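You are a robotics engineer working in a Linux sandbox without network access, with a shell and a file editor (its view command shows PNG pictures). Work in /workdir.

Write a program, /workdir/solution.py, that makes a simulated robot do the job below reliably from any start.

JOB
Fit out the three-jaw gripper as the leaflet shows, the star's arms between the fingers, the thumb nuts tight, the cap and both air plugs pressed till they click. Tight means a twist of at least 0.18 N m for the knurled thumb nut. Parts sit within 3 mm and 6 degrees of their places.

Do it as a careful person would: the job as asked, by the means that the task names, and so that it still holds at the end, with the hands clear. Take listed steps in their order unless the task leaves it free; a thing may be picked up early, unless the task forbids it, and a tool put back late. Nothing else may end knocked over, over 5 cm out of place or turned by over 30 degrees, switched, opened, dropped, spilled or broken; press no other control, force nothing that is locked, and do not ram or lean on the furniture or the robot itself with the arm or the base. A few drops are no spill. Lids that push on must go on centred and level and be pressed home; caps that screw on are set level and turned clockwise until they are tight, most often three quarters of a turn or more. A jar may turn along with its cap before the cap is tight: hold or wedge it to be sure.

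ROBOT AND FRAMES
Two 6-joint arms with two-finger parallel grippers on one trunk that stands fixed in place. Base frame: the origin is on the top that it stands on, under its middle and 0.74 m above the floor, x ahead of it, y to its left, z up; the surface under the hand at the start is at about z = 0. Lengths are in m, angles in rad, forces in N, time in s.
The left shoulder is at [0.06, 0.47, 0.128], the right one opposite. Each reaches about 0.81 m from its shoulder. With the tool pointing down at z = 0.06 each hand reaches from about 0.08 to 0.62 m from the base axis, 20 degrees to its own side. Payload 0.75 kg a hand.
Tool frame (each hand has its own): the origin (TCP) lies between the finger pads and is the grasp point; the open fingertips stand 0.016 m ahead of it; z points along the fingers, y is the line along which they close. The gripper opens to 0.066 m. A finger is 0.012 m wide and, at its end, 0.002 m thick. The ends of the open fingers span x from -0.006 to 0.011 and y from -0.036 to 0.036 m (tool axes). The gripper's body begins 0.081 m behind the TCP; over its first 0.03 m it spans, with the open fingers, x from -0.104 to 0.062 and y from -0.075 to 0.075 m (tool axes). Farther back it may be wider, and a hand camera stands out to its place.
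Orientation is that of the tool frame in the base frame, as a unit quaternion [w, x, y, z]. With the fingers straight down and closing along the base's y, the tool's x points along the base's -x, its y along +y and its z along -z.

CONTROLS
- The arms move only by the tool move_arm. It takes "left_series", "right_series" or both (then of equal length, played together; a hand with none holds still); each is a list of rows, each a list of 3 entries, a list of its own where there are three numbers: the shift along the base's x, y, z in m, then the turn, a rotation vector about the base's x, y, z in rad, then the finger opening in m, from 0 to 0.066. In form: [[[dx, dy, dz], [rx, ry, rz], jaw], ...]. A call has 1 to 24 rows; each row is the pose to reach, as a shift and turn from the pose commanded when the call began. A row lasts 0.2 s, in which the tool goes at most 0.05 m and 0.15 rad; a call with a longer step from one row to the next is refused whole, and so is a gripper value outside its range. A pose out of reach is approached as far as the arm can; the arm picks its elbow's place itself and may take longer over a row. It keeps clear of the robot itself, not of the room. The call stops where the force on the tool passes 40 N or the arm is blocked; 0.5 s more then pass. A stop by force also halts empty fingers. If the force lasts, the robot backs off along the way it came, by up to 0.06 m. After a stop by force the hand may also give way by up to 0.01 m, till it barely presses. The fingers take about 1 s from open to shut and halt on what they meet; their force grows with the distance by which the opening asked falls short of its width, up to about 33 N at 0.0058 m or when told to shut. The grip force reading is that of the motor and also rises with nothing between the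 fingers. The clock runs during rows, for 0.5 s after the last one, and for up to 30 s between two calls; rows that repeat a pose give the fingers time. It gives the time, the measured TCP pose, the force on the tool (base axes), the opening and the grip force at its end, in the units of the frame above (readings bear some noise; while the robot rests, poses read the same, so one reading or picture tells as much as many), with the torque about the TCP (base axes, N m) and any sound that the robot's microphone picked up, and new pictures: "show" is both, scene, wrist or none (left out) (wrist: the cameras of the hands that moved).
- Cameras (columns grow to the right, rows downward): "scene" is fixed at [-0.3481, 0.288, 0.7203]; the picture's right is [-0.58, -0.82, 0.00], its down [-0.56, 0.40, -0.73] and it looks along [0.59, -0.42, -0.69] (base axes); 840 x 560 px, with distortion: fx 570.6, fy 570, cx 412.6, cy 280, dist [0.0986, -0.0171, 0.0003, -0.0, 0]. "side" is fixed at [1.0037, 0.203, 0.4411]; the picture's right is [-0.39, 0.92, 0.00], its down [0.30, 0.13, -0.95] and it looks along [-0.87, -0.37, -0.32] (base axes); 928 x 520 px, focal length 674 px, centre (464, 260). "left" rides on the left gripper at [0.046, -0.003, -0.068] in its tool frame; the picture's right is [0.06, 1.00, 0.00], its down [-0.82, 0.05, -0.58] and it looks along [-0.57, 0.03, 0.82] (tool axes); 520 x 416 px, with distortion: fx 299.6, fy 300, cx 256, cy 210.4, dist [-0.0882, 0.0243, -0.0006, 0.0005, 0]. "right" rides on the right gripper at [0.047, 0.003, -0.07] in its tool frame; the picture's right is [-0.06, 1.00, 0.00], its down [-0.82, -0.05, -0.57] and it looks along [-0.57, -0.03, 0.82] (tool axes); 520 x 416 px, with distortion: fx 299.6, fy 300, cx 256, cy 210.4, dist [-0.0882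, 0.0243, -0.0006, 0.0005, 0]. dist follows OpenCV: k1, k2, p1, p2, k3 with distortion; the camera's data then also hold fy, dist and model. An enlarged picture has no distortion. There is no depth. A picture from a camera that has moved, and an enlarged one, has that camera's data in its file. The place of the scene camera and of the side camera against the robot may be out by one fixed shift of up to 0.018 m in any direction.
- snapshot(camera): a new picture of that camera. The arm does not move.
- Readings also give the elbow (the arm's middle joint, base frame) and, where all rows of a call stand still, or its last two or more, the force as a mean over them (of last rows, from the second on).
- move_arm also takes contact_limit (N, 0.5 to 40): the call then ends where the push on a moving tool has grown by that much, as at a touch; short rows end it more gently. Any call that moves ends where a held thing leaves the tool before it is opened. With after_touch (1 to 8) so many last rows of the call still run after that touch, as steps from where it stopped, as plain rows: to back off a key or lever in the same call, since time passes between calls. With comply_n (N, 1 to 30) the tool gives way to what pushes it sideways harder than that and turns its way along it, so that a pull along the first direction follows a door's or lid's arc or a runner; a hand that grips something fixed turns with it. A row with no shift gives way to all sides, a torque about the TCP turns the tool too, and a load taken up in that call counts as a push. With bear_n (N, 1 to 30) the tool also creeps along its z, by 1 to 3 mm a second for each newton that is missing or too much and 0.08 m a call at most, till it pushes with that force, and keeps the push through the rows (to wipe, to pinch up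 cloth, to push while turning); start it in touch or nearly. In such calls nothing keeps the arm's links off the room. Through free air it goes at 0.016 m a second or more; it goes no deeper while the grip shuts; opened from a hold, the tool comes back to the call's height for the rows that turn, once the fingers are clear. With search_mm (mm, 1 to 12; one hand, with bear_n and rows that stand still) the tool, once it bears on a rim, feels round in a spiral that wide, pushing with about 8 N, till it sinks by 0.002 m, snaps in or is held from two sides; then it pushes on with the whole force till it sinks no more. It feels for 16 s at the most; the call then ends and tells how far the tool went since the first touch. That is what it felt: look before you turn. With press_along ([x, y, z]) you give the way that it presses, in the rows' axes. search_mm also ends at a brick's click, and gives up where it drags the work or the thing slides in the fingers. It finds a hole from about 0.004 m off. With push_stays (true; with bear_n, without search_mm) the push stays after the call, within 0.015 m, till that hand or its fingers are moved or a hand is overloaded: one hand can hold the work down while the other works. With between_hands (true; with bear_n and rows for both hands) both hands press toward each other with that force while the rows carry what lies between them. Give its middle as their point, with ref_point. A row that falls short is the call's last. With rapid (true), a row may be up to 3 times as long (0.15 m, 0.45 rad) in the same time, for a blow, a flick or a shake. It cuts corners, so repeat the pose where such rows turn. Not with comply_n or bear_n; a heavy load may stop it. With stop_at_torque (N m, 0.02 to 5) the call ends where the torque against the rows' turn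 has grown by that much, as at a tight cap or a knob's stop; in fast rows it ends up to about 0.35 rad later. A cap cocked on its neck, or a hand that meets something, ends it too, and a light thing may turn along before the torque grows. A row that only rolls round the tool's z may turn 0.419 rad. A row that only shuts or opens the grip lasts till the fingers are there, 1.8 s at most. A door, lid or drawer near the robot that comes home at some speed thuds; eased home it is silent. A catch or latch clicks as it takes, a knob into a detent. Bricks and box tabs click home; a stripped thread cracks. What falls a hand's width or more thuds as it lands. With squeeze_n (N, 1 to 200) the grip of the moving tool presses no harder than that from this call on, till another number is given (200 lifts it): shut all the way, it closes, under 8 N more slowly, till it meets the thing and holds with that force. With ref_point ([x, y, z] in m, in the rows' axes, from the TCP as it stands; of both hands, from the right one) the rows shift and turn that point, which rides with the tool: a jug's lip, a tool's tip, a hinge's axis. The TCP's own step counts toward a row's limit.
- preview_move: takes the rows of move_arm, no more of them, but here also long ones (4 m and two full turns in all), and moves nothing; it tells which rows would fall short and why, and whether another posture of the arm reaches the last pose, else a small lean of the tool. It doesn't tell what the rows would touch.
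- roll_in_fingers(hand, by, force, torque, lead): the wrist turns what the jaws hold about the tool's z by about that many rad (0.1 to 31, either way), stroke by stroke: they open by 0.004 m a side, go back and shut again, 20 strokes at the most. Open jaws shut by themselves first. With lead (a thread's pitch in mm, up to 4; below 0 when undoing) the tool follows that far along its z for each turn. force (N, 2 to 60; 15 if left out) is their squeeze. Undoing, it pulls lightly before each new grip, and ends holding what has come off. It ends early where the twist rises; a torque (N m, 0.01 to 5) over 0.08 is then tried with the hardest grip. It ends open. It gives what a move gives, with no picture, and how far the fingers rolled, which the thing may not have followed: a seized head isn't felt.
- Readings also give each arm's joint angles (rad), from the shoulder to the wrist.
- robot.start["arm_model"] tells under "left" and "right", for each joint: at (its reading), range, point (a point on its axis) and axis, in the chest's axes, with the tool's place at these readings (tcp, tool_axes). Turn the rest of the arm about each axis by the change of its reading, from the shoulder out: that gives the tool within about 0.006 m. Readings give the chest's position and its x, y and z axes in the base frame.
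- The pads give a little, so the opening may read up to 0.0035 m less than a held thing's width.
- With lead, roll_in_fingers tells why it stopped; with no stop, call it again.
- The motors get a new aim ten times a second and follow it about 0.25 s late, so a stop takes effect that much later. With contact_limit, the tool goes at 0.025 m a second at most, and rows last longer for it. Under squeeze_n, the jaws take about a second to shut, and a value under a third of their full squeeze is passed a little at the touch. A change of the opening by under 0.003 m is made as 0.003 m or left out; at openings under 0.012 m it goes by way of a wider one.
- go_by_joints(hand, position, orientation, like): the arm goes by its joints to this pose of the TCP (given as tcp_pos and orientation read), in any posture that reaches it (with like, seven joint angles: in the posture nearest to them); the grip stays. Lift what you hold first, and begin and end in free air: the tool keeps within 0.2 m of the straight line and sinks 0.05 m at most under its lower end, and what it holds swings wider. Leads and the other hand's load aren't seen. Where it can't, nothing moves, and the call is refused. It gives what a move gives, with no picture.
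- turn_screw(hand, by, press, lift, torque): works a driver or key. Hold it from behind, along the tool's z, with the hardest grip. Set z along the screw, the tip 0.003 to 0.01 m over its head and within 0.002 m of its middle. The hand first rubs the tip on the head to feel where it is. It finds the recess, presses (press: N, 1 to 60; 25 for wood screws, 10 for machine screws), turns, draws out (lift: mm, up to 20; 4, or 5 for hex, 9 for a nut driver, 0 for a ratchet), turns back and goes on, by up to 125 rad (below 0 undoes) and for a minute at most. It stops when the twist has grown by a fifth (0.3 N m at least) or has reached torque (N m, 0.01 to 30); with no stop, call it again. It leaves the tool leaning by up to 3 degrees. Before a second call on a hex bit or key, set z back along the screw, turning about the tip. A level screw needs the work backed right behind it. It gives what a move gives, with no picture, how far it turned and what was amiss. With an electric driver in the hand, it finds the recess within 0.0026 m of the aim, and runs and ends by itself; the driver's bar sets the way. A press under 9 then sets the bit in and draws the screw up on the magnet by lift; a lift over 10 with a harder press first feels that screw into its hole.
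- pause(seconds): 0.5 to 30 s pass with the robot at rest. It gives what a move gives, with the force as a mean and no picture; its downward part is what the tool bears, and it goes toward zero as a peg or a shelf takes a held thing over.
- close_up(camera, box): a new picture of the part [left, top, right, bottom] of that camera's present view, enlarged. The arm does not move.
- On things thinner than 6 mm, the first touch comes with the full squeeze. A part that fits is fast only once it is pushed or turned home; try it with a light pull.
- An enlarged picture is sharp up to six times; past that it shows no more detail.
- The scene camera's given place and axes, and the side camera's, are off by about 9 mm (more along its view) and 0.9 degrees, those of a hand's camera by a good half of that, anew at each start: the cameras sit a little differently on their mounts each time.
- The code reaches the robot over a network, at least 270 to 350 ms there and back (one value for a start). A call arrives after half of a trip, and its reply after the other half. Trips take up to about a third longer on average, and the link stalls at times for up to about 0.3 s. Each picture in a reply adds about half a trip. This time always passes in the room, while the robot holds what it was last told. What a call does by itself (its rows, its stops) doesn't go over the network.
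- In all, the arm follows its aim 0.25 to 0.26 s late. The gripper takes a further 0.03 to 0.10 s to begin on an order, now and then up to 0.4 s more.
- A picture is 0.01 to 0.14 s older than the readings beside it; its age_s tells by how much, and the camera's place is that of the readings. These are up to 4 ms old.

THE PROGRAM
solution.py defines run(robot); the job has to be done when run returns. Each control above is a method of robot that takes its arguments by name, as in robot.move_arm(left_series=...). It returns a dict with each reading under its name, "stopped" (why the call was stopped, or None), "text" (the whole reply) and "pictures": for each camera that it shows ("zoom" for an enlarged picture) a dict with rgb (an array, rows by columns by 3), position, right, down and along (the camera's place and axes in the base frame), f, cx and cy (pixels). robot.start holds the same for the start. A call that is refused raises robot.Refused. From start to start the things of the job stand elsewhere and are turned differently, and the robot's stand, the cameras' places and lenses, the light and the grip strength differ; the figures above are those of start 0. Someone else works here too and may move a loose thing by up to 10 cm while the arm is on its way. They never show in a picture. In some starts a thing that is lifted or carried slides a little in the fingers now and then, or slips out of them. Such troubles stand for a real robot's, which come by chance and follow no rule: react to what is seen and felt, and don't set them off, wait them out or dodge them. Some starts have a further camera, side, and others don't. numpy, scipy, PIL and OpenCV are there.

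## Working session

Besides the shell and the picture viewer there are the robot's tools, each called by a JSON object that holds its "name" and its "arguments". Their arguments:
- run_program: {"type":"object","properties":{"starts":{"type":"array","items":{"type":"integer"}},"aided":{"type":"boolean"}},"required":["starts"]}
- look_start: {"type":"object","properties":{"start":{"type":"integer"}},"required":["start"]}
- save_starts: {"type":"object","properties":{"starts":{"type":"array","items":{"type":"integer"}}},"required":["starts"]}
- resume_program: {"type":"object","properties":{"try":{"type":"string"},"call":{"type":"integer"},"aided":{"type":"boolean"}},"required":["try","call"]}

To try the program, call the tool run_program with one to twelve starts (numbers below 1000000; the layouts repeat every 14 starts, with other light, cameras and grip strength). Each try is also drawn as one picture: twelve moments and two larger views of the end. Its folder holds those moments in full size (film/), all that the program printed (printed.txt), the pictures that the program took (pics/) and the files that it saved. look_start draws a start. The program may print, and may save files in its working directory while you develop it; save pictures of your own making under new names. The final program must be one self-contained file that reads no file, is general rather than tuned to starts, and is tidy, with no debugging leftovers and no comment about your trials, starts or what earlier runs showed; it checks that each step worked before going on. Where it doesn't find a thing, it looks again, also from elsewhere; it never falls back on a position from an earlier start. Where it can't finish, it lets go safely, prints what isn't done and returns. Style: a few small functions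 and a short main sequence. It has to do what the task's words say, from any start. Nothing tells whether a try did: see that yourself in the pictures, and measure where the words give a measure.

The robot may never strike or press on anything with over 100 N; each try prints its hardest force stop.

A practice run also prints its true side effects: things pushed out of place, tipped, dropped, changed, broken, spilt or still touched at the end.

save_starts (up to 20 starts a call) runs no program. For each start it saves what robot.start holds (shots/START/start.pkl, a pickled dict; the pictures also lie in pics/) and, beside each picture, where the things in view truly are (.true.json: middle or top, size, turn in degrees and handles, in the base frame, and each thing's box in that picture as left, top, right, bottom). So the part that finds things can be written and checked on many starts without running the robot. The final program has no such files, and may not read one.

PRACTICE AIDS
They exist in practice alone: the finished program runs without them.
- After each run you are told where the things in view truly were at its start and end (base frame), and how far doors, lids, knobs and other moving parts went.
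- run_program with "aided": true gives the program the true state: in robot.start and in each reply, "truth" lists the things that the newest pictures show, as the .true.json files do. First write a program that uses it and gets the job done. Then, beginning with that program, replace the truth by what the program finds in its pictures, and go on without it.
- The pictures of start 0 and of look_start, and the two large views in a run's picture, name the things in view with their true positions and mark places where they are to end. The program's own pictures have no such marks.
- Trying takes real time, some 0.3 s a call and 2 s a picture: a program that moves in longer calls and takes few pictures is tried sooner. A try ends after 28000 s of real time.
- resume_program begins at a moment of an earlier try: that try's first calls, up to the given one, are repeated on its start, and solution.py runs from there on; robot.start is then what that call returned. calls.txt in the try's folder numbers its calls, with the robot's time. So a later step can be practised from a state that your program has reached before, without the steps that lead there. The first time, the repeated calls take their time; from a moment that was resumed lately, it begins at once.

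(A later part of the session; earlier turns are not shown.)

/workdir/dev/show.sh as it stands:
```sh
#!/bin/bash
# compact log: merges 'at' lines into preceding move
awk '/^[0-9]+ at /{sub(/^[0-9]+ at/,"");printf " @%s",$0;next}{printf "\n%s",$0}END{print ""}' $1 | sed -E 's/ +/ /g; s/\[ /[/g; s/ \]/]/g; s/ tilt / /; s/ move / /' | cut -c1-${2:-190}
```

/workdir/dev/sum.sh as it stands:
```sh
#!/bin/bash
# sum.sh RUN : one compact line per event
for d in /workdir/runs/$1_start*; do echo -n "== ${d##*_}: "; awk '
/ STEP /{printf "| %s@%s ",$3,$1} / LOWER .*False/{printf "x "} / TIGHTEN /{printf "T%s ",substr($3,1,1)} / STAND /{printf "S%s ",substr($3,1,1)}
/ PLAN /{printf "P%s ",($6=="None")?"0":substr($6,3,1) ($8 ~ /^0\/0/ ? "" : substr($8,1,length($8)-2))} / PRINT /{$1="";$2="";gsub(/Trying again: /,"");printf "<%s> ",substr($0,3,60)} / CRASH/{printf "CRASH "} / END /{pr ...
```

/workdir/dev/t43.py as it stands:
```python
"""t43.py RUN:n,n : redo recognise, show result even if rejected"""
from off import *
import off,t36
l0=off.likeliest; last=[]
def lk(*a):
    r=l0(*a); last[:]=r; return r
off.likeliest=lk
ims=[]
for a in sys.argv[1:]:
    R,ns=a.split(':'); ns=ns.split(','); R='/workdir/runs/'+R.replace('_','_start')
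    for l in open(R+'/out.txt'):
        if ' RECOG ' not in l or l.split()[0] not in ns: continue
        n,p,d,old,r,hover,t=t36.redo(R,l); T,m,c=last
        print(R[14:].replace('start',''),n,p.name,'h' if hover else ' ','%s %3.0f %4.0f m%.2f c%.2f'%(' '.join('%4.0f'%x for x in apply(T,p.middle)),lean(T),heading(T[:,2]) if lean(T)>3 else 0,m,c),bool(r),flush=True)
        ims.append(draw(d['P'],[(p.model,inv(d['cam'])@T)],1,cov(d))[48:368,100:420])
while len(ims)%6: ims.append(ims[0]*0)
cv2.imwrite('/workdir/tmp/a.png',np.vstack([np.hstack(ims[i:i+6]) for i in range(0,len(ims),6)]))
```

{"name": "run_program", "arguments": {"starts": [54,55,56,57,58,59,60,61,62,63,64,65]}}

```text
start 54: the program ran to its end; ended at 1616 s after 886 calls; force stops 0; side effects: none; picture: runs/026_start54/film.png
truly, at the start (base frame, m): green spring middle [0.268, 0.126, 0.009], turned 30.0 degrees; pusher star middle [0.078, -0.2, 0.006], turned 5.0 degrees; gripper finger middle [0.254, -0.154, 0.015], turned -150.0 degrees; gripper finger middle [0.1, -0.094, 0.015], turned 167.0 degrees; gripper finger middle [0.171, -0.261, 0.015], turned -68.0 degrees; red cap middle [0.326, 0.275, 0.019], turned -169.0 degrees; knurled thumb nut middle [0.281, 0.21, 0.027], turned -169.0 degrees; knurled thumb nut middle [0.271, 0.264, 0.027], turned -169.0 degrees; knurled thumb nut middle [0.27, 0.329, 0.027], turned -5.0 degrees; blue air plug middle [0.167, 0.218, 0.027], turned 169.0 degrees; blue air plug middle [0.177, 0.267, 0.027], turned 169.0 degrees; parts board middle [0.298, 0.269, 0.01], turned 101.0 degrees; plug holder middle [0.172, 0.242, 0.013], turned 79.0 degrees
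truly, at the end (base frame, m): green spring middle [0.135, 0.042, 0.092], turned 46.0 degrees; pusher star middle [0.131, 0.033, 0.107], turned -29.0 degrees; gripper finger middle [0.079, 0.04, 0.106], turned -180.0 degrees; gripper finger middle [0.163, -0.008, 0.106], turned -60.0 degrees; gripper finger middle [0.163, 0.088, 0.106], turned 59.0 degrees; red cap middle [0.135, 0.04, 0.121], turned 146.0 degrees; knurled thumb nut middle [0.17, 0.1, 0.118], turned 113.0 degrees; knurled thumb nut middle [0.066, 0.04, 0.118], turned 119.0 degrees; knurled thumb nut middle [0.169, -0.02, 0.118], turned -68.0 degrees; blue air plug middle [0.211, 0.06, 0.076], turned -124.0 degrees; blue air plug middle [0.211, 0.02, 0.076], turned -117.0 degrees; parts board middle [0.298, 0.269, 0.01], turned 101.0 degrees; plug holder middle [0.172, 0.242, 0.013], turned 79.0 degrees
Trying again: the nut is not down on its finger.

start 55: the program ran to its end; ended at 1486 s after 792 calls; force stops 0; side effects: none; picture: runs/026_start55/film.png
truly, at the start (base frame, m): green spring middle [0.254, 0.206, 0.009], turned 92.0 degrees; pusher star middle [0.157, -0.19, 0.006], turned 140.0 degrees; gripper finger middle [0.287, -0.145, 0.015], turned 57.0 degrees; gripper finger middle [0.265, -0.213, 0.015], turned 175.0 degrees; gripper finger middle [0.283, -0.269, 0.015], turned -167.0 degrees; red cap middle [0.201, 0.22, 0.019], turned -97.0 degrees; knurled thumb nut middle [0.124, 0.153, 0.027], turned 177.0 degrees; knurled thumb nut middle [0.126, 0.208, 0.027], turned 177.0 degrees; knurled thumb nut middle [0.148, 0.263, 0.027], turned 141.0 degrees; blue air plug middle [0.007, 0.155, 0.027], turned 170.0 degrees; blue air plug middle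 [0.016, 0.204, 0.027], turned 170.0 degrees; parts board middle [0.154, 0.207, 0.01], turned 87.0 degrees; plug holder middle [0.011, 0.18, 0.013], turned 80.0 degrees
truly, at the end (base frame, m): green spring middle [0.135, -0.008, 0.092], turned 79.0 degrees; pusher star middle [0.144, -0.01, 0.107], turned 90.0 degrees; gripper finger middle [0.163, 0.038, 0.106], turned 60.0 degrees; gripper finger middle [0.08, -0.01, 0.106], turned 180.0 degrees; gripper finger middle [0.163, -0.058, 0.106], turned -60.0 degrees; red cap middle [0.135, -0.01, 0.121], turned -108.0 degrees; knurled thumb nut middle [0.17, 0.05, 0.118], turned 144.0 degrees; knurled thumb nut middle [0.066, -0.01, 0.118], turned 143.0 degrees; knurled thumb nut middle [0.17, -0.07, 0.118], turned 107.0 degrees; blue air plug middle [0.211, 0.01, 0.076], turned -85.0 degrees; blue air plug middle [0.211, -0.03, 0.076], turned -83.0 degrees; parts board middle [0.154, 0.208, 0.01], turned 87.0 degrees; plug holder middle [0.011, 0.18, 0.013], turned 80.0 degrees

start 56: the program ran to its end; ended at 1588 s after 829 calls; force stops 0; side effects: none; picture: runs/026_start56/film.png
truly, at the start (base frame, m): green spring middle [0.323, -0.043, 0.009], turned 29.0 degrees; pusher star middle [-0.08, -0.138, 0.006], turned 93.0 degrees; gripper finger middle [0.239, -0.225, 0.015], turned 115.0 degrees; gripper finger middle [0.067, -0.192, 0.015], turned 172.0 degrees; gripper finger middle [0.015, -0.294, 0.015], turned 179.0 degrees; red cap middle [0.405, 0.039, 0.019], turned 114.0 degrees; knurled thumb nut middle [0.332, 0.067, 0.027], turned 114.0 degrees; knurled thumb nut middle [0.382, 0.09, 0.027], turned 114.0 degrees; knurled thumb nut middle [0.432, 0.113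, 0.027], turned 114.0 degrees; blue air plug middle [0.095, 0.187, 0.027], turned 136.0 degrees; blue air plug middle [0.129, 0.223, 0.027], turned 136.0 degrees; parts board middle [0.394, 0.065, 0.01], turned 24.0 degrees; plug holder middle [0.112, 0.205, 0.013], turned 46.0 degrees
truly, at the end (base frame, m): green spring middle [0.159, -0.034, 0.092], turned 20.0 degrees; pusher star middle [0.165, -0.038, 0.107], turned 45.0 degrees; gripper finger middle [0.213, -0.018, 0.106], turned 15.0 degrees; gripper finger middle [0.12, 0.007, 0.106], turned 135.0 degrees; gripper finger middle [0.144, -0.086, 0.106], turned -105.0 degrees; red cap middle [0.159, -0.032, 0.121], turned 153.0 degrees; knurled thumb nut middle [0.226, -0.014, 0.118], turned 67.0 degrees; knurled thumb nut middle [0.11, 0.017, 0.118], turned 11.0 degrees; knurled thumb nut middle [0.141, -0.098, 0.118], turned 55.0 degrees; blue air plug middle [0.227, -0.071, 0.076], turned -113.0 degrees; blue air plug middle [0.199, -0.1, 0.076], turned -134.0 degrees; plug holder middle [0.111, 0.206, 0.013], turned 46.0 degrees; parts board middle [0.391, 0.067, 0.01], turned 24.0 degrees

start 57: the program ran to its end; ended at 1669 s after 878 calls; force stops 0; side effects: none; picture: runs/026_start57/film.png
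truly, at the start (base frame, m): green spring middle [0.26, 0.273, 0.009], turned 1.0 degrees; pusher star middle [-0.094, -0.088, 0.006], turned 104.0 degrees; gripper finger middle [0.218, -0.185, 0.015], turned 139.0 degrees; gripper finger middle [0.06, -0.207, 0.015], turned -30.0 degrees; gripper finger middle [0.114, -0.306, 0.015], turned 169.0 degrees; red cap middle [0.426, -0.002, 0.019], turned 32.0 degrees; knurled thumb nut middle [0.347, 0.05, 0.027], turned 98.0 degrees; knurled thumb nut middle [0.401, 0.057, 0.027], turned 98.0 degrees; knurled thumb nut middle [0.456, 0.065, 0.027], turned 98.0 degrees; blue air plug middle [0.107, 0.136, 0.027], turned 163.0 degrees; blue air plug middle [0.122, 0.184, 0.027], turned 163.0 degrees; parts board middle [0.405, 0.03, 0.01], turned 8.0 degrees; plug holder middle [0.115, 0.16, 0.013], turned 73.0 degrees
truly, at the end (base frame, m): green spring middle [0.159, -0.032, 0.092], turned -30.0 degrees; pusher star middle [0.162, -0.024, 0.107], turned 164.0 degrees; gripper finger middle [0.12, 0.007, 0.106], turned 135.0 degrees; gripper finger middle [0.213, -0.018, 0.106], turned 15.0 degrees; gripper finger middle [0.145, -0.086, 0.106], turned -105.0 degrees; red cap middle [0.159, -0.032, 0.121], turned 108.0 degrees; knurled thumb nut middle [0.226, -0.014, 0.118], turned 15.0 degrees; knurled thumb nut middle [0.11, 0.017, 0.118], turned 32.0 degrees; knurled thumb nut middle [0.141, -0.098, 0.118], turned 39.0 degrees; blue air plug middle [0.199, -0.1, 0.076], turned 169.0 degrees; blue air plug middle [0.227, -0.071, 0.076], turned -178.0 degrees; plug holder middle [0.115, 0.161, 0.013], turned 73.0 degrees; parts board middle [0.404, 0.033, 0.01], turned 7.0 degrees
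Trying again: the fingers met something beside the cap.

start 58: the program ran to its end; ended at 1532 s after 837 calls; force stops 0; side effects: none; picture: runs/026_start58/film.png
truly, at the start (base frame, m): green spring middle [0.116, -0.118, 0.009], turned 45.0 degrees; pusher star middle [0.059, -0.266, 0.006], turned 95.0 degrees; gripper finger middle [0.221, -0.188, 0.015], turned -163.0 degrees; gripper finger middle [0.29, -0.123, 0.015], turned -175.0 degrees; gripper finger middle [0.231, -0.317, 0.015], turned 172.0 degrees; red cap middle [0.217, 0.206, 0.019], turned 59.0 degrees; knurled thumb nut middle [0.148, 0.161, 0.027], turned 155.0 degrees; knurled thumb nut middle [0.172, 0.211, 0.027], turned 155.0 degrees; knurled thumb nut middle [0.195, 0.26, 0.027], turned 155.0 degrees; blue air plug middle [0.019, 0.179, 0.027], turned 171.0 degrees; blue air plug middle [0.027, 0.229, 0.027], turned 171.0 degrees; parts board middle [0.197, 0.199, 0.01], turned 65.0 degrees; plug holder middle [0.023, 0.204, 0.013], turned 81.0 degrees
truly, at the end (base frame, m): green spring middle [0.136, -0.011, 0.092], turned 45.0 degrees; pusher star middle [0.144, -0.01, 0.107], turned 90.0 degrees; gripper finger middle [0.08, -0.01, 0.106], turned 180.0 degrees; gripper finger middle [0.163, 0.038, 0.106], turned 60.0 degrees; gripper finger middle [0.163, -0.059, 0.106], turned -60.0 degrees; red cap middle [0.135, -0.01, 0.121], turned 33.0 degrees; knurled thumb nut middle [0.169, -0.07, 0.118], turned 125.0 degrees; knurled thumb nut middle [0.17, 0.05, 0.118], turned 111.0 degrees; knurled thumb nut middle [0.066, -0.01, 0.118], turned 139.0 degrees; blue air plug middle [0.211, -0.03, 0.076], turned -97.0 degrees; blue air plug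 middle [0.211, 0.01, 0.076], turned -100.0 degrees; parts board middle [0.197, 0.2, 0.01], turned 64.0 degrees; plug holder middle [0.024, 0.205, 0.013], turned 81.0 degrees

start 59: the program ran to its end; ended at 1475 s after 767 calls; force stops 0; side effects: none; picture: runs/026_start59/film.png
truly, at the start (base frame, m): green spring middle [0.071, 0.285, 0.009], turned -165.0 degrees; pusher star middle [0.013, -0.252, 0.006], turned 123.0 degrees; gripper finger middle [0.056, -0.143, 0.015], turned -176.0 degrees; gripper finger middle [0.186, -0.203, 0.015], turned -167.0 degrees; gripper finger middle [0.196, -0.33, 0.015], turned -162.0 degrees; red cap middle [0.299, 0.15, 0.019], turned -171.0 degrees; knurled thumb nut middle [0.256, 0.114, 0.027], turned 174.0 degrees; knurled thumb nut middle [0.262, 0.169, 0.027], turned 174.0 degrees; knurled thumb nut middle [0.269, 0.224, 0.027], turned 174.0 degrees; blue air plug middle [0.166, 0.234, 0.027], turned -157.0 degrees; blue air plug middle [0.147, 0.28, 0.027], turned -157.0 degrees; parts board middle [0.29, 0.166, 0.01], turned 84.0 degrees; plug holder middle [0.157, 0.257, 0.013], turned 113.0 degrees
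truly, at the end (base frame, m): green spring middle [0.134, -0.008, 0.092], turned -166.0 degrees; pusher star middle [0.144, -0.01, 0.107], turned 90.0 degrees; gripper finger middle [0.163, -0.058, 0.106], turned -60.0 degrees; gripper finger middle [0.163, 0.038, 0.106], turned 60.0 degrees; gripper finger middle [0.08, -0.01, 0.106], turned -180.0 degrees; red cap middle [0.135, -0.01, 0.121], turned 164.0 degrees; knurled thumb nut middle [0.066, -0.01, 0.118], turned 171.0 degrees; knurled thumb nut middle [0.169, -0.07, 0.118], turned 138.0 degrees; knurled thumb nut middle [0.17, 0.05, 0.118], turned 111.0 degrees; blue air plug middle [0.211, -0.03, 0.076], turned -92.0 degrees; blue air plug middle [0.211, 0.01, 0.076], turned -97.0 degrees; plug holder middle [0.156, 0.258, 0.013], turned 113.0 degrees; parts board middle [0.289, 0.168, 0.01], turned 83.0 degrees

start 60: the program ran to its end; ended at 1598 s after 877 calls; force stops 0; side effects: none; picture: runs/026_start60/film.png
truly, at the start (base frame, m): green spring middle [0.327, 0.326, 0.013], turned -147.0 degrees; pusher star middle [0.101, -0.13, 0.006], turned 66.0 degrees; gripper finger middle [0.278, -0.057, 0.015], turned -160.0 degrees; gripper finger middle [0.221, -0.121, 0.015], turned 54.0 degrees; gripper finger middle [0.273, -0.265, 0.015], turned -169.0 degrees; red cap middle [0.306, 0.23, 0.019], turned -170.0 degrees; knurled thumb nut middle [0.261, 0.166, 0.027], turned -170.0 degrees; knurled thumb nut middle [0.251, 0.22, 0.027], turned -170.0 degrees; knurled thumb nut middle [0.242, 0.275, 0.027], turned -170.0 degrees; blue air plug middle [0.018, 0.261, 0.027], turned 166.0 degrees; blue air plug middle [0.03, 0.309, 0.027], turned 166.0 degrees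; parts board middle [0.279, 0.225, 0.01], turned 100.0 degrees; plug holder middle [0.024, 0.285, 0.013], turned 76.0 degrees
truly, at the end (base frame, m): green spring middle [0.135, 0.041, 0.092], turned 44.0 degrees; pusher star middle [0.144, 0.04, 0.107], turned 90.0 degrees; gripper finger middle [0.163, -0.008, 0.106], turned -60.0 degrees; gripper finger middle [0.163, 0.088, 0.106], turned 60.0 degrees; gripper finger middle [0.079, 0.04, 0.106], turned -180.0 degrees; red cap middle [0.135, 0.04, 0.121], turned 165.0 degrees; knurled thumb nut middle [0.17, -0.02, 0.118], turned 138.0 degrees; knurled thumb nut middle [0.17, 0.1, 0.118], turned 111.0 degrees; knurled thumb nut middle [0.066, 0.04, 0.118], turned 114.0 degrees; blue air plug middle [0.211, 0.02, 0.076], turned -88.0 degrees; blue air plug middle [0.211, 0.06, 0.076], turned -89.0 degrees; parts board middle [0.278, 0.226, 0.01], turned 100.0 degrees; plug holder middle [0.023, 0.283, 0.013], turned 76.0 degrees

start 61: the program ran to its end; ended at 1542 s after 803 calls; force stops 0; side effects: none; picture: runs/026_start61/film.png
truly, at the start (base frame, m): green spring middle [0.016, 0.219, 0.009], turned 91.0 degrees; pusher star middle [0.1, -0.196, 0.006], turned 135.0 degrees; gripper finger middle [0.208, -0.084, 0.015], turned 159.0 degrees; gripper finger middle [0.288, -0.175, 0.015], turned 152.0 degrees; gripper finger middle [0.257, -0.293, 0.015], turned -74.0 degrees; red cap middle [0.353, 0.181, 0.019], turned -147.0 degrees; knurled thumb nut middle [0.335, 0.104, 0.027], turned -147.0 degrees; knurled thumb nut middle [0.306, 0.15, 0.027], turned -147.0 degrees; knurled thumb nut middle [0.276, 0.196, 0.027], turned -147.0 degrees; blue air plug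 middle [0.132, 0.28, 0.027], turned 145.0 degrees; blue air plug middle [0.161, 0.32, 0.027], turned 145.0 degrees; plug holder middle [0.146, 0.3, 0.013], turned 55.0 degrees; parts board middle [0.329, 0.165, 0.01], turned 123.0 degrees
truly, at the end (base frame, m): green spring middle [0.186, 0.042, 0.092], turned 91.0 degrees; pusher star middle [0.181, 0.032, 0.107], turned 150.0 degrees; gripper finger middle [0.213, -0.008, 0.106], turned -60.0 degrees; gripper finger middle [0.213, 0.088, 0.106], turned 60.0 degrees; gripper finger middle [0.129, 0.04, 0.106], turned 180.0 degrees; red cap middle [0.185, 0.04, 0.121], turned -178.0 degrees; knurled thumb nut middle [0.116, 0.04, 0.118], turned -161.0 degrees; knurled thumb nut middle [0.22, 0.1, 0.118], turned 141.0 degrees; knurled thumb nut middle [0.22, -0.02, 0.118], turned 143.0 degrees; blue air plug middle [0.261, 0.02, 0.076], turned -125.0 degrees; blue air plug middle [0.261, 0.06, 0.076], turned -166.0 degrees; plug holder middle [0.146, 0.3, 0.013], turned 56.0 degrees; parts board middle [0.327, 0.167, 0.01], turned 122.0 degrees
Trying again: the right arm stopped in row 10 (right hand): the held thing left the tool; the commanded pose is now the measured one.

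start 62: the program ran to its end; ended at 1578 s after 852 calls; force stops 0; side effects: none; picture: runs/026_start62/film.png
truly, at the start (base frame, m): green spring middle [0.054, 0.13, 0.009], turned 72.0 degrees; pusher star middle [-0.001, -0.152, 0.006], turned 92.0 degrees; gripper finger middle [0.206, -0.155, 0.015], turned -179.0 degrees; gripper finger middle [0.237, -0.209, 0.015], turned -162.0 degrees; gripper finger middle [0.22, -0.312, 0.015], turned 162.0 degrees; red cap middle [0.325, 0.132, 0.019], turned -156.0 degrees; knurled thumb nut middle [0.287, 0.034, 0.027], turned -47.0 degrees; knurled thumb nut middle [0.274, 0.109, 0.027], turned -156.0 degrees; knurled thumb nut middle [0.251, 0.159, 0.027], turned -156.0 degrees; blue air plug middle [0.144, 0.238, 0.027], turned 173.0 degrees; blue air plug middle [0.151, 0.288, 0.027], turned 173.0 degrees; parts board middle [0.299, 0.121, 0.01], turned 114.0 degrees; plug holder middle [0.147, 0.263, 0.013], turned 83.0 degrees
truly, at the end (base frame, m): green spring middle [0.137, -0.01, 0.092], turned 62.0 degrees; pusher star middle [0.144, -0.01, 0.107], turned 90.0 degrees; gripper finger middle [0.163, -0.058, 0.106], turned -60.0 degrees; gripper finger middle [0.163, 0.038, 0.106], turned 60.0 degrees; gripper finger middle [0.079, -0.01, 0.106], turned 180.0 degrees; red cap middle [0.135, -0.01, 0.121], turned 134.0 degrees; knurled thumb nut middle [0.169, -0.07, 0.118], turned -56.0 degrees; knurled thumb nut middle [0.17, 0.05, 0.118], turned 155.0 degrees; knurled thumb nut middle [0.066, -0.01, 0.118], turned 137.0 degrees; blue air plug middle [0.211, 0.01, 0.076], turned -130.0 degrees; blue air plug middle [0.211, -0.03, 0.076], turned -129.0 degrees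; plug holder middle [0.149, 0.266, 0.013], turned 83.0 degrees; parts board middle [0.299, 0.123, 0.01], turned 114.0 degrees

start 63: the program ran to its end; ended at 1570 s after 829 calls; force stops 0; side effects: none; picture: runs/026_start63/film.png
truly, at the start (base frame, m): green spring middle [0.341, 0.294, 0.009], turned 7.0 degrees; pusher star middle [0.011, -0.196, 0.006], turned 101.0 degrees; gripper finger middle [0.188, -0.199, 0.015], turned 180.0 degrees; gripper finger middle [0.19, -0.156, 0.015], turned -177.0 degrees; gripper finger middle [0.284, -0.316, 0.015], turned -160.0 degrees; red cap middle [0.317, 0.206, 0.019], turned -170.0 degrees; knurled thumb nut middle [0.272, 0.142, 0.027], turned -170.0 degrees; knurled thumb nut middle [0.265, 0.185, 0.027], turned 53.0 degrees; knurled thumb nut middle [0.252, 0.25, 0.027], turned -170.0 degrees; blue air plug middle [0.145, 0.157, 0.027], turned -170.0 degrees; blue air plug middle [0.136, 0.206, 0.027], turned -170.0 degrees; parts board middle [0.29, 0.201, 0.01], turned 100.0 degrees; plug holder middle [0.141, 0.181, 0.013], turned 100.0 degrees
truly, at the end (base frame, m): green spring middle [0.135, -0.008, 0.092], turned -124.0 degrees; pusher star middle [0.144, -0.01, 0.107], turned 90.0 degrees; gripper finger middle [0.163, 0.038, 0.106], turned 60.0 degrees; gripper finger middle [0.079, -0.01, 0.106], turned 180.0 degrees; gripper finger middle [0.163, -0.059, 0.106], turned -60.0 degrees; red cap middle [0.135, -0.01, 0.121], turned 159.0 degrees; knurled thumb nut middle [0.066, -0.01, 0.118], turned -156.0 degrees; knurled thumb nut middle [0.169, -0.07, 0.118], turned -13.0 degrees; knurled thumb nut middle [0.17, 0.05, 0.118], turned 113.0 degrees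; blue air plug middle [0.211, 0.01, 0.076], turned -63.0 degrees; blue air plug middle [0.211, -0.03, 0.076], turned -90.0 degrees; parts board middle [0.29, 0.201, 0.01], turned 100.0 degrees; plug holder middle [0.141, 0.182, 0.013], turned 99.0 degrees
Trying again: the finger is no longer there.

start 64: the program ran to its end; ended at 2984 s after 1211 calls; force stops 0; side effects: none; picture: runs/026_start64/film.png
truly, at the start (base frame, m): green spring middle [0.061, -0.117, 0.009], turned 140.0 degrees; pusher star middle [0.032, -0.212, 0.006], turned 126.0 degrees; gripper finger middle [0.252, -0.138, 0.015], turned -35.0 degrees; gripper finger middle [0.233, -0.238, 0.015], turned -144.0 degrees; gripper finger middle [0.183, -0.336, 0.015], turned -129.0 degrees; red cap middle [0.296, 0.163, 0.019], turned 159.0 degrees; knurled thumb nut middle [0.224, 0.131, 0.027], turned 159.0 degrees; knurled thumb nut middle [0.244, 0.183, 0.027], turned 159.0 degrees; knurled thumb nut middle [0.263, 0.234, 0.027], turned 159.0 degrees; blue air plug middle [0.085, 0.126, 0.027], turned 151.0 degrees; blue air plug middle [0.109, 0.17, 0.027], turned 151.0 degrees; parts board middle [0.27, 0.173, 0.01], turned 69.0 degrees; plug holder middle [0.097, 0.148, 0.013], turned 61.0 degrees
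truly, at the end (base frame, m): green spring middle [0.137, -0.011, 0.092], turned 138.0 degrees; pusher star middle [0.144, -0.01, 0.107], turned 91.0 degrees; gripper finger middle [0.163, 0.038, 0.106], turned 60.0 degrees; gripper finger middle [0.079, -0.01, 0.106], turned -180.0 degrees; gripper finger middle [0.163, -0.059, 0.106], turned -60.0 degrees; red cap middle [0.135, -0.01, 0.121], turned 116.0 degrees; knurled thumb nut middle [0.167, 0.082, 0.017], turned 175.0 degrees; knurled thumb nut middle [0.066, -0.01, 0.118], turned 149.0 degrees; knurled thumb nut middle [0.17, 0.05, 0.118], turned 111.0 degrees; blue air plug middle [0.085, 0.126, 0.027], turned 151.0 degrees; blue air plug middle [0.109, 0.17, 0.027], turned 151.0 degrees; parts board middle [0.27, 0.174, 0.01], turned 69.0 degrees; plug holder middle [0.097, 0.148, 0.013], turned 61.0 degrees
Trying again: the left arm stopped in row 5 (left hand): the held thing left the tool; the commanded pose is now the measured one.
Trying again: no nut was found.
Trying again: no nut was found.
Trying again: no nut was found.
Trying again: no nut was found.
Trying again: no nut was found.
Trying again: no nut was found.
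Trying again: no nut was found.
Trying again: no nut was found.
Stopped: the nut could not be fitted. Not fitted: nut, plug, plug.

start 65: the program ran to its end; ended at 1593 s after 827 calls; force stops 0; side effects: none; picture: runs/026_start65/film.png
truly, at the start (base frame, m): green spring middle [0.004, 0.124, 0.009], turned -96.0 degrees; pusher star middle [0.112, -0.282, 0.006], turned -13.0 degrees; gripper finger middle [0.278, -0.108, 0.015], turned -150.0 degrees; gripper finger middle [0.231, -0.246, 0.015], turned -148.0 degrees; gripper finger middle [0.263, -0.176, 0.015], turned 160.0 degrees; red cap middle [0.285, 0.174, 0.019], turned -153.0 degrees; knurled thumb nut middle [0.261, 0.1, 0.027], turned -153.0 degrees; knurled thumb nut middle [0.235, 0.149, 0.027], turned -153.0 degrees; knurled thumb nut middle [0.193, 0.207, 0.027], turned -39.0 degrees; blue air plug middle [0.035, 0.182, 0.027], turned -174.0 degrees; blue air plug middle [0.03, 0.231, 0.027], turned -174.0 degrees; parts board middle [0.26, 0.161, 0.01], turned 117.0 degrees; plug holder middle [0.032, 0.206, 0.013], turned 96.0 degrees
truly, at the end (base frame, m): green spring middle [0.135, -0.009, 0.092], turned -92.0 degrees; pusher star middle [0.131, -0.018, 0.107], turned -29.0 degrees; gripper finger middle [0.163, -0.058, 0.106], turned -60.0 degrees; gripper finger middle [0.079, -0.01, 0.106], turned 180.0 degrees; gripper finger middle [0.163, 0.038, 0.106], turned 60.0 degrees; red cap middle [0.135, -0.01, 0.121], turned 162.0 degrees; knurled thumb nut middle [0.066, -0.01, 0.118], turned -156.0 degrees; knurled thumb nut middle [0.169, -0.07, 0.118], turned 153.0 degrees; knurled thumb nut middle [0.17, 0.05, 0.118], turned -19.0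 degrees; blue air plug middle [0.211, -0.03, 0.076], turned -79.0 degrees; blue air plug middle [0.211, 0.01, 0.076], turned -83.0 degrees; parts board middle [0.26, 0.161, 0.01], turned 117.0 degrees; plug holder middle [0.032, 0.206, 0.013], turned 96.0 degrees
```

```bash
cd /workdir; dev/sum.sh 026 | cut -c1-520; dev/show.sh runs/026_start64/out.txt 200 | grep -B12 -A60 "held thing left" | grep -v "^--" | head -90
```

```text
== start54: | spring@35 Pl | star@98 Pr | cap@139 Pl | finger@169 Pr10/10 | finger@222 Pr | finger@266 Pr10/10 | nut@302 Pl Sl T0 | nut@405 Pl Sl T0 T0 | nut@556 Pl Sr T0 T0 T0 T0 T0 T0 <the nut is not down on its finger.> Sr T0 T0 T0 T0 | plug@806 Pl | plug@845 Pl END 886 2183
== start55: | spring@34 Pl | star@111 Pr | cap@148 Pl | finger@182 Pr10/10 | finger@225 Pr | finger@258 Pr | nut@299 Pl Sl T0 | nut@402 Pl Sr T0 | nut@535 Pl10/10 Sr T0 T0 T0 | plug@667 Pl x | plug@749 Pl END 792 2049
== start56: | spring@35 Pr | star@113 Pr10/10 | cap@151 Pl | finger@198 Pr | finger@239 Pr | finger@284 Pr | nut@319 Pl10/10 Sr T0 T0 T0 T0 | nut@481 Pl x Sl T0 | nut@626 Pl20/20 Sr T0 | plug@732 Pl10/10 | plug@775 Pl10/10 END 829 2193
== start57: | spring@40 Pl | star@110 Pr10/10 | cap@168 Pr10/10 <the fingers met something beside the cap.> Pr10/10 | finger@231 Pr | finger@267 Pr10/10 | finger@303 Pr | nut@337 Pl10/10 Sr T0 T0 T0 T0 T0 T0 | nut@531 Pl10/10 Sl T0 T0 T0 T0 | nut@676 Pl20/20 Sr T0 | plug@784 Pr10/10 | plug@825 Pl10/10 END 878 2239
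== start58: | spring@36 Pr10/10 | star@104 Pr | cap@139 Pl | finger@177 Pr10/10 | finger@214 Pr | finger@253 Pr | nut@290 Pl Sl T0 | nut@401 Pl Sr T0 T0 T0 T0 T0 | nut@585 Pl10/10 Sr T0 T0 T0 | plug@731 Pl | plug@793 Pl END 837 2098
== start59: | spring@35 Pl | star@114 Pr | cap@151 Pl | finger@184 Pr10/10 | finger@222 Pr | finger@260 Pr | nut@300 Pl Sl T0 | nut@414 Pl Sr T0 | nut@541 Pl10/10 Sr T0 T0 | plug@669 Pl | plug@723 Pl END 767 2015
== start60: | spring@33 Pl19/20 | star@97 Pr | cap@140 Pl | finger@171 Pr10/10 | finger@216 Pr x | finger@282 Pr | nut@316 Pl Sl T0 | nut@419 Pl Sl T0 | nut@563 Pl10/10 Sr T0 T0 T0 T0 T0 T0 T0 T0 | plug@764 Pl x | plug@833 Pl END 877 2189
== start61: | spring@33 Pl | star@101 Pr <the right arm stopped in row 10 (right hand): the held thing> Pr | cap@172 Pl | finger@205 Pr10/10 | finger@247 Pr | finger@284 Pr20/20 | nut@325 Pl x Sl T0 | nut@474 Pl Sl T0 | nut@594 Pl10/10 Sr T0 | plug@712 Pl | plug@758 Pl END 803 2076
== start62: | spring@40 Pl6/10 | star@118 Pr10/10 | cap@173 Pl | finger@209 Pr10/10 | finger@249 Pr | finger@284 Pr | nut@318 Pl x Sl T0 | nut@449 Pl Sr T0 T0 T0 T0 T0 T0 | nut@650 Pr10/10 Sr T0 | plug@750 Pl | plug@807 Pl END 852 2220
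== start63: | spring@35 Pl | star@105 Pr | cap@141 Pl | finger@172 Pr <the finger is no longer there.> Pr | finger@225 Pr | finger@265 Pr | nut@305 Pl Sl T0 | nut@409 Pl x Sr T0 | nut@575 Pl10/10 Sr T0 T0 T0 T0 | plug@722 Pl | plug@782 Pl END 829 2218
== start64: | spring@35 Pr10/10 | star@111 Pr | cap@147 Pl | finger@180 Pr | finger@234 Pr | finger@278 Pr | nut@319 Pl Sl T0 | nut@427 Pl Sr T0 | nut@576 Pl10/10 <the left arm stopped in row 5 (left hand): the held thing le> <no nut was found.> <no nut was found.> <no nut was found.> <no nut was found.> <no nut was found.> <no nut was found.> <no nut was found.> <no nut was found.> <Stopped: the nut could not be fitted. Not fitted: nut, plug,> END 1211 4237
== start65: | spring@34 Pl10/10 | star@102 Pr | cap@138 Pl | finger@169 Pr10/10 | finger@212 Pr | finger@246 Pr | nut@282 Pl Sl T0 T0 T0 T0 | nut@442 Pl Sr T0 | nut@594 Pl10/10 Sr T0 | plug@726 Pl | plug@783 Pl END 827 2246
577 . r 24 t1088 [57.1 -139.5 233.5] [1.5 -2.7] F [4. 10.6 4.6] tz0.01 w-15 gap 42.4 
578 . r 20 t1093 [127.5 -370.6 234.9] [0.2 0.2] F [6. 3.9 5.1] tz-0.03 w2 gap 42.4 
580 PLAN nut cpu 4 ('left', 'tilt 10/10', 'from', '[89.3 142.7 14.7] lean 0 yaw -65', 'to', '[34.5 -59.8 108.] lean 0 yaw -75')
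581 . l 24 t1100 [86. 149.8 130.3] [5. -8.8] F [0.7 -0.8 3.3] tz-0.01 w1 gap 42.4 
582 . l 1 t1100 [85.4 149.5 112.8] [5. -8.8] F [0.4 -0.6 3.5] tz-0.01 w1 gap 42.4 
583 RECOG nut [91. 143. 36.] [90.9 141.5 13.6] lean 0 yaw -65 [0.65, 0.7, 0.65, 0.7, 0.1, 0.23, 0.23, 0.07, 0.33, 0.34, 0.38, 0.29, 0.28, 0.7, 0.7] (array([1.6, -1.1, -1.1]), array([0., 0., -0.]))
584 . l 3 t1105 [90. 143.7 73.5] [4.8 -8.9] F [0.6 -1.2 4.1] tz-0.02 w3 gap 42.4 
585 . l 4 t1107 [91.2 140.9 53.7] [4.3 -9.] F [0.2 -1.3 4.7] tz-0.03 w4 gap 42.4 
586 . l 1 t1108 [91.5 140.5 50.8] [4.3 -9.] F [-0.7 -2.4 3.9] tz-0.06 w4 gap 42.4 
587 . l 1 t1110 [91.3 141. 49.7] [4.3 -9.1] F [0.4 -1.4 8.4] tz0.02 w4 gap 24.4 
588 . l 7 t1112 [90.9 141.1 85.4] [3.9 -8.7] F [0.8 -0.3 -6.4] tz0.03 w4 gap 24.4 
589 inspect 0.56 [7.4 0.7 36.7] [0.4 0.8 1.2] [0.4 -0.1 -0.1]
590 . l 24 t1115 [90.8 139.3 157.9] [3.8 -8.5] F [0.8 -0.5 0.9] tz-0.04 w4 gap 0.0 stopped in row 5 (left hand): the held thing left the tool; the comman 
590 PRINT Trying again: the left arm stopped in row 5 (left hand): the held thing left the tool; the commanded pose is now the measured one.
591 . l 1 t1116 [90.8 139.4 157.7] [3.8 -8.5] F [0.7 -0.8 1.5] tz0.01 w4 gap 18.0 
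592 . l 8 t1119 [90.9 139.4 204.1] [4.2 -8.9] F [1. -1. -5.8] tz0.03 w4 gap 18.0 
593 . l 21 t1124 [19.5 9.5 215.7] [-0. -0.5] F [-2.1 9.5 -3.] tz-0.01 w6 gap 66.0 
594 . l 0 t1125 [19.8 9.1 213.6] [-0.1 -0.2] F [-0.5 -0.5 2.9] tz0.03 w6 gap 66.0 
595 trim [0.65] [-1.2 0.2 -0.2] [-0. 0. -0.1]
596 SIGHT nut 0.07 0.01 [4.7 -0.4 -3.8] [1. -1.1 0.]
597 . l 24 t1132 [-14.7 164.5 295.4] [-1.7 0.9] F [1.9 -9.1 5.8] tz-0.03 w7 gap 66.0 
598 . l 8 t1134 [-31.7 245. 300.4] [-0.3 1.1] F [1.6 -7.9 4.3] tz0.00 w3 gap 66.0 
600 RECOG nut [-102. -3. 18.] None [0.17, 0.16, 0.13, 0.15, 0.02, 0.04, 0.04, 0.02, 0.03, 0.02, 0.0, 0.0, 0.0] 
601 RECOG nut [34. 105. 18.] None [0.1, 0.14, 0.1, 0.1, 0.09, 0.09, 0.2, 0.18, 0.07, 0.19, 0.3, 0.5, 0.2] 
601 SCAN ['plug', 'plug']
602 . l 13 t1146 [71.7 299.7 301.7] [-0.5 0.5] F [-3.4 3.8 -5.2] tz-0.05 w3 gap 66.0 
603 SCAN ['plug', 'plug']
604 . l 15 t1150 [-10.8 347.7 302.8] [-0.1 0.2] F [1.8 -5.1 4.2] tz0.01 w3 gap 66.0 
606 RECOG nut [-218. 148. 18.] None [0.05, 0.05, 0.12, 0.1, 0.01, 0.01, 0.11, 0.01, 0.02, 0.11, 0.05, 0.01, 0.07] 
607 RECOG nut [-218. 175. 18.] None [0.03, 0.03, 0.04, 0.04, 0.01, 0.02, 0.01, 0.01, 0.02, 0.03, 0.06, 0.13, 0.12] 
607 SCAN ['plug', 'plug']
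608 . l 23 t1163 [138.3 375.8 226.5] [-1.4 0.8] F [6.4 -1.9 3.6] tz-0.03 w3 gap 66.0 
609 . r 23 t1168 [-36.9 -237.6 308.6] [0. -0.] F [-0.4 -3.3 -4.1] tz-0.07 w2 gap 66.0 
611 RECOG nut [-216. -164. 18.] None [0.08, 0.12, 0.14, 0.14, 0.2, 0.02, 0.13, 0.17, 0.0, 0.12, 0.01, 0.03, 0.08] 
612 RECOG nut [-100. 13. 18.] None [0.17, 0.16, 0.29, 0.29, 0.02, 0.14, 0.08, 0.04, 0.14, 0.07, 0.0, 0.0, 0.0] 
613 RECOG nut [-216. -230. 18.] None [0.09, 0.09, 0.14, 0.12, 0.15, 0.23, 0.09, 0.15, 0.3, 0.23, 0.11, 0.09, 0.21] 
613 SCAN ['plug', 'plug']
614 . r 13 t1182 [69.6 -289.2 310.8] [-0.2 0.1] F [1. 1.7 3.4] tz-0.04 w2 gap 66.0 
616 RECOG nut [-94. -19. 18.] None [0.13, 0.14, 0.11, 0.16, 0.04, 0.07, 0.01, 0.01, 0.11, 0.03, 0.02, 0.01, 0.01] 
616 SCAN ['plug', 'plug']
617 . r 15 t1190 [-20.1 -335.6 311.8] [0.3 0.2] F [2.4 3.2 5.9] tz-0.01 w2 gap 66.0 
619 RECOG nut [-216. -125. 18.] None [0.15, 0.15, 0.17, 0.15, 0.16, 0.06, 0.2, 0.14, 0.04, 0.3, 0.18, 0.19, 0.25] 
619 SCAN ['plug', 'plug']
620 . r 20 t1199 [77. -137.9 311.1] [0.2 0.6] F [1.1 3.6 5.8] tz-0.06 w2 gap 66.0 
622 RECOG nut [-95. -28. 18.] None [0.1, 0.05, 0.12, 0.08, 0.01, 0.01, 0.09, 0.02, 0.02, 0.09, 0.04, 0.02, 0.01] 
622 SCAN ['plug', 'plug']
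623 . r 17 t1207 [-129. -160.9 305.8] [0.2 -0.7] F [-1.8 8.3 7.] tz0.03 w2 gap 66.0 
625 RECOG nut [-217. -147. 18.] None [0.12, 0.14, 0.14, 0.13, 0.18, 0.07, 0.02, 0.2, 0.12, 0.02, 0.19, 0.14, 0.16] 
626 RECOG nut [-218. 31. 18.] None [0.05, 0.08, 0.06, 0.08, 0.1, 0.11, 0.01, 0.04, 0.02, 0.01, 0.08, 0.15, 0.11] 
627 RECOG nut [-99. 14. 18.] None [0.06, 0.05, 0.05, 0.07, 0.02, 0.03, 0.07, 0.01, 0.06, 0.07, 0.0, 0.0, 0.0] 
628 RECOG nut [-72. 114. 18.] None [0.07, 0.11, 0.19, 0.13, 0.06, 0.08, 0.15, 0.36, 0.26, 0.26, 0.12, 0.1, 0.22] 
628 SCAN ['plug', 'plug']
629 . r 23 t1226 [230.6 -288.6 308.5] [0.1 0.1] F [-7.8 -3.4 -6.4] tz0.01 w2 gap 66.0 
630 SCAN ['plug', 'plug']
631 . r 24 t1232 [-38. -307.4 313.4] [2.1 -0.4] F [1.5 5.4 5.1] tz0.02 w-8 gap 66.0 
632 . r 9 t1235 [-130. -318.9 312.1] [-0.2 0.8] F [0.8 3.2 6.9] tz0.00 w1 gap 66.0 
634 RECOG nut [-217. -132. 18.] None [0.09, 0.06, 0.12, 0.12, 0.11, 0.12, 0.0, 0.11, 0.16, 0.06, 0.06, 0.1, 0.26] 
635 RECOG nut [-96. -19. 18.] None [0.06, 0.17, 0.18, 0.21, 0.04, 0.01, 0.09, 0.04, 0.02, 0.04, 0.06, 0.0, 0.06] 
636 RECOG nut [-216. -227. 18.] None [0.09, 0.08, 0.08, 0.09, 0.02, 0.02, 0.02, 0.01, 0.01, 0.01, 0.02, 0.08, 0.01] 
637 RECOG nut [-215. -5. 18.] None [0.03, 0.03, 0.06, 0.05, 0.01, 0.03, 0.01, 0.01, 0.03, 0.0, 0.01, 0.09, 0.02] 
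637 SCAN ['plug', 'plug']
638 . r 24 t1254 [64.7 -427.1 315.1] [0.3 -0.7] F [-4.4 -0.8 -6.6] tz-0.03 w1 gap 66.0 
639 . r 4 t1256 [85.5 -436.2 313.1] [0.7 0.1] F [1.1 -0.2 4.7] tz-0.02 w3 gap 66.0 
640 SCAN ['plug', 'plug']
641 . r 19 t1261 [130.1 -369.9 234.7] [-0.1 -0.1] F [5.6 1.9 4.9] tz-0.01 w3 gap 66.0 
642 . l 23 t1266 [77.4 148.8 301.4] [-0.3 0.1] F [-4.7 8.7 -7.] tz0.01 w3 gap 66.0 
644 RECOG nut [-94. 31. 18.] None [0.08, 0.09, 0.07, 0.07, 0.01, 0.01, 0.02, 0.01, 0.0, 0.01, 0.02, 0.01, 0.04] 
645 RECOG nut [34. 101. 18.] None [0.11, 0.1, 0.09, 0.1, 0.13, 0.23, 0.19, 0.1, 0.22, 0.28, 0.31, 0.34, 0.32] 
645 SCAN ['plug', 'plug']
646 . l 16 t1278 [-127.8 178.7 295.3] [0.2 1.6] F [0.4 -5.3 2.8] tz-0.01 w3 gap 66.0 
648 RECOG nut [-217. 71. 18.] None [0.14, 0.16, 0.18, 0.19, 0.13, 0.08, 0.28, 0.06, 0.14, 0.26, 0.12, 0.11, 0.19] 
649 RECOG nut [-101. -7. 18.] None [0.16, 0.14, 0.14, 0.14, 0.03, 0.06, 0.05, 0.01, 0.06, 0.04, 0.0, 0.0, 0.0] 
650 RECOG nut [33. 103. 18.] None [0.1, 0.13, 0.1, 0.1, 0.1, 0.16, 0.2, 0.08, 0.27, 0.3, 0.27, 0.45, 0.17] 
650 SCAN ['plug', 'plug']
```

View /workdir/runs/026_start64/film.png

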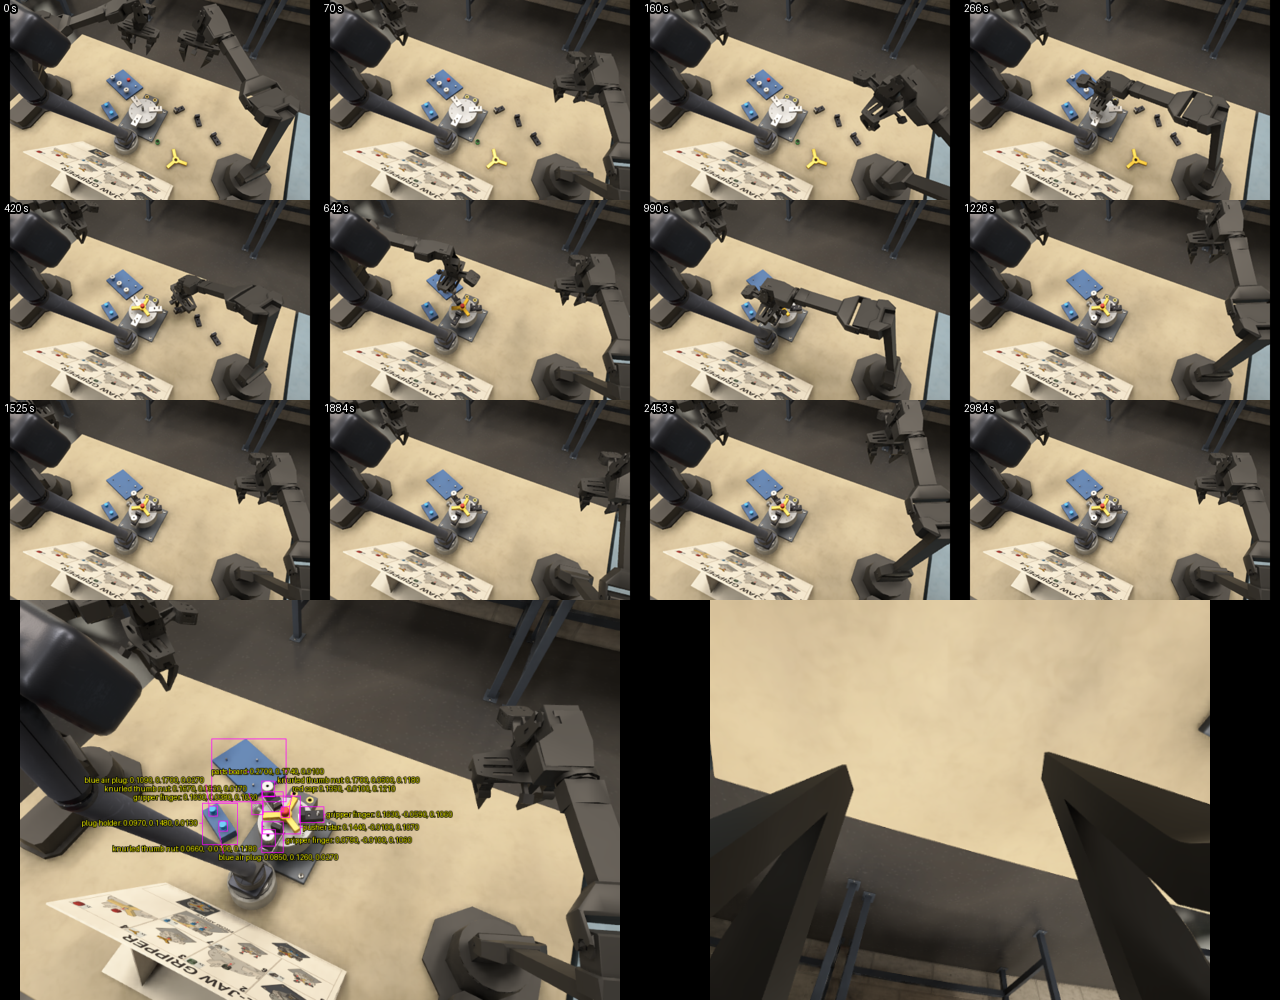

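```bash
cd /workdir/dev; grep -E "RECOG nut \[ *[0-9]+\. +(9|10|11)[0-9]?\." ../runs/026_start64/out.txt | awk '{print $1}' | tr '\n' ' '; python3 t43.py 026_64:601,645,650,$(grep -E "RECOG nut \[ *[0-9]+\. +(9|10|11)[0-9]?\." ../runs/026_start64/out.txt | awk '{print $1}' | sed -n '4,12p' | paste -sd,)
```

```text
601 645 650 712 719 783 789 853 858 918 924 985 990 1012 1053 1059 1081 1122 1127 1149 1192 1198 026_64 601 nut     36   96   16 111   65 m0.50 c0.04 False
026_64 645 nut     36   98   16 108   66 m0.34 c0.11 False
026_64 650 nut     33  100   13 107   70 m0.28 c0.24 False
026_64 712 nut     35   98   15 108   66 m0.40 c0.16 False
026_64 719 nut     35   96   13 111   66 m0.45 c0.11 False
026_64 783 nut     36   98   14 108   65 m0.32 c0.14 False
026_64 789 nut     36   96   13 111   66 m0.41 c0.17 False
026_64 853 nut     36   98   16 108   65 m0.29 c0.12 False
026_64 858 nut     32  100   13 104   70 m0.36 c0.23 False
026_64 918 nut     35   98   15 108   66 m0.38 c0.13 False
026_64 924 nut     33   99   14 100   71 m0.30 c0.27 False
026_64 985 nut     36   98   16 107   65 m0.30 c0.14 False
```

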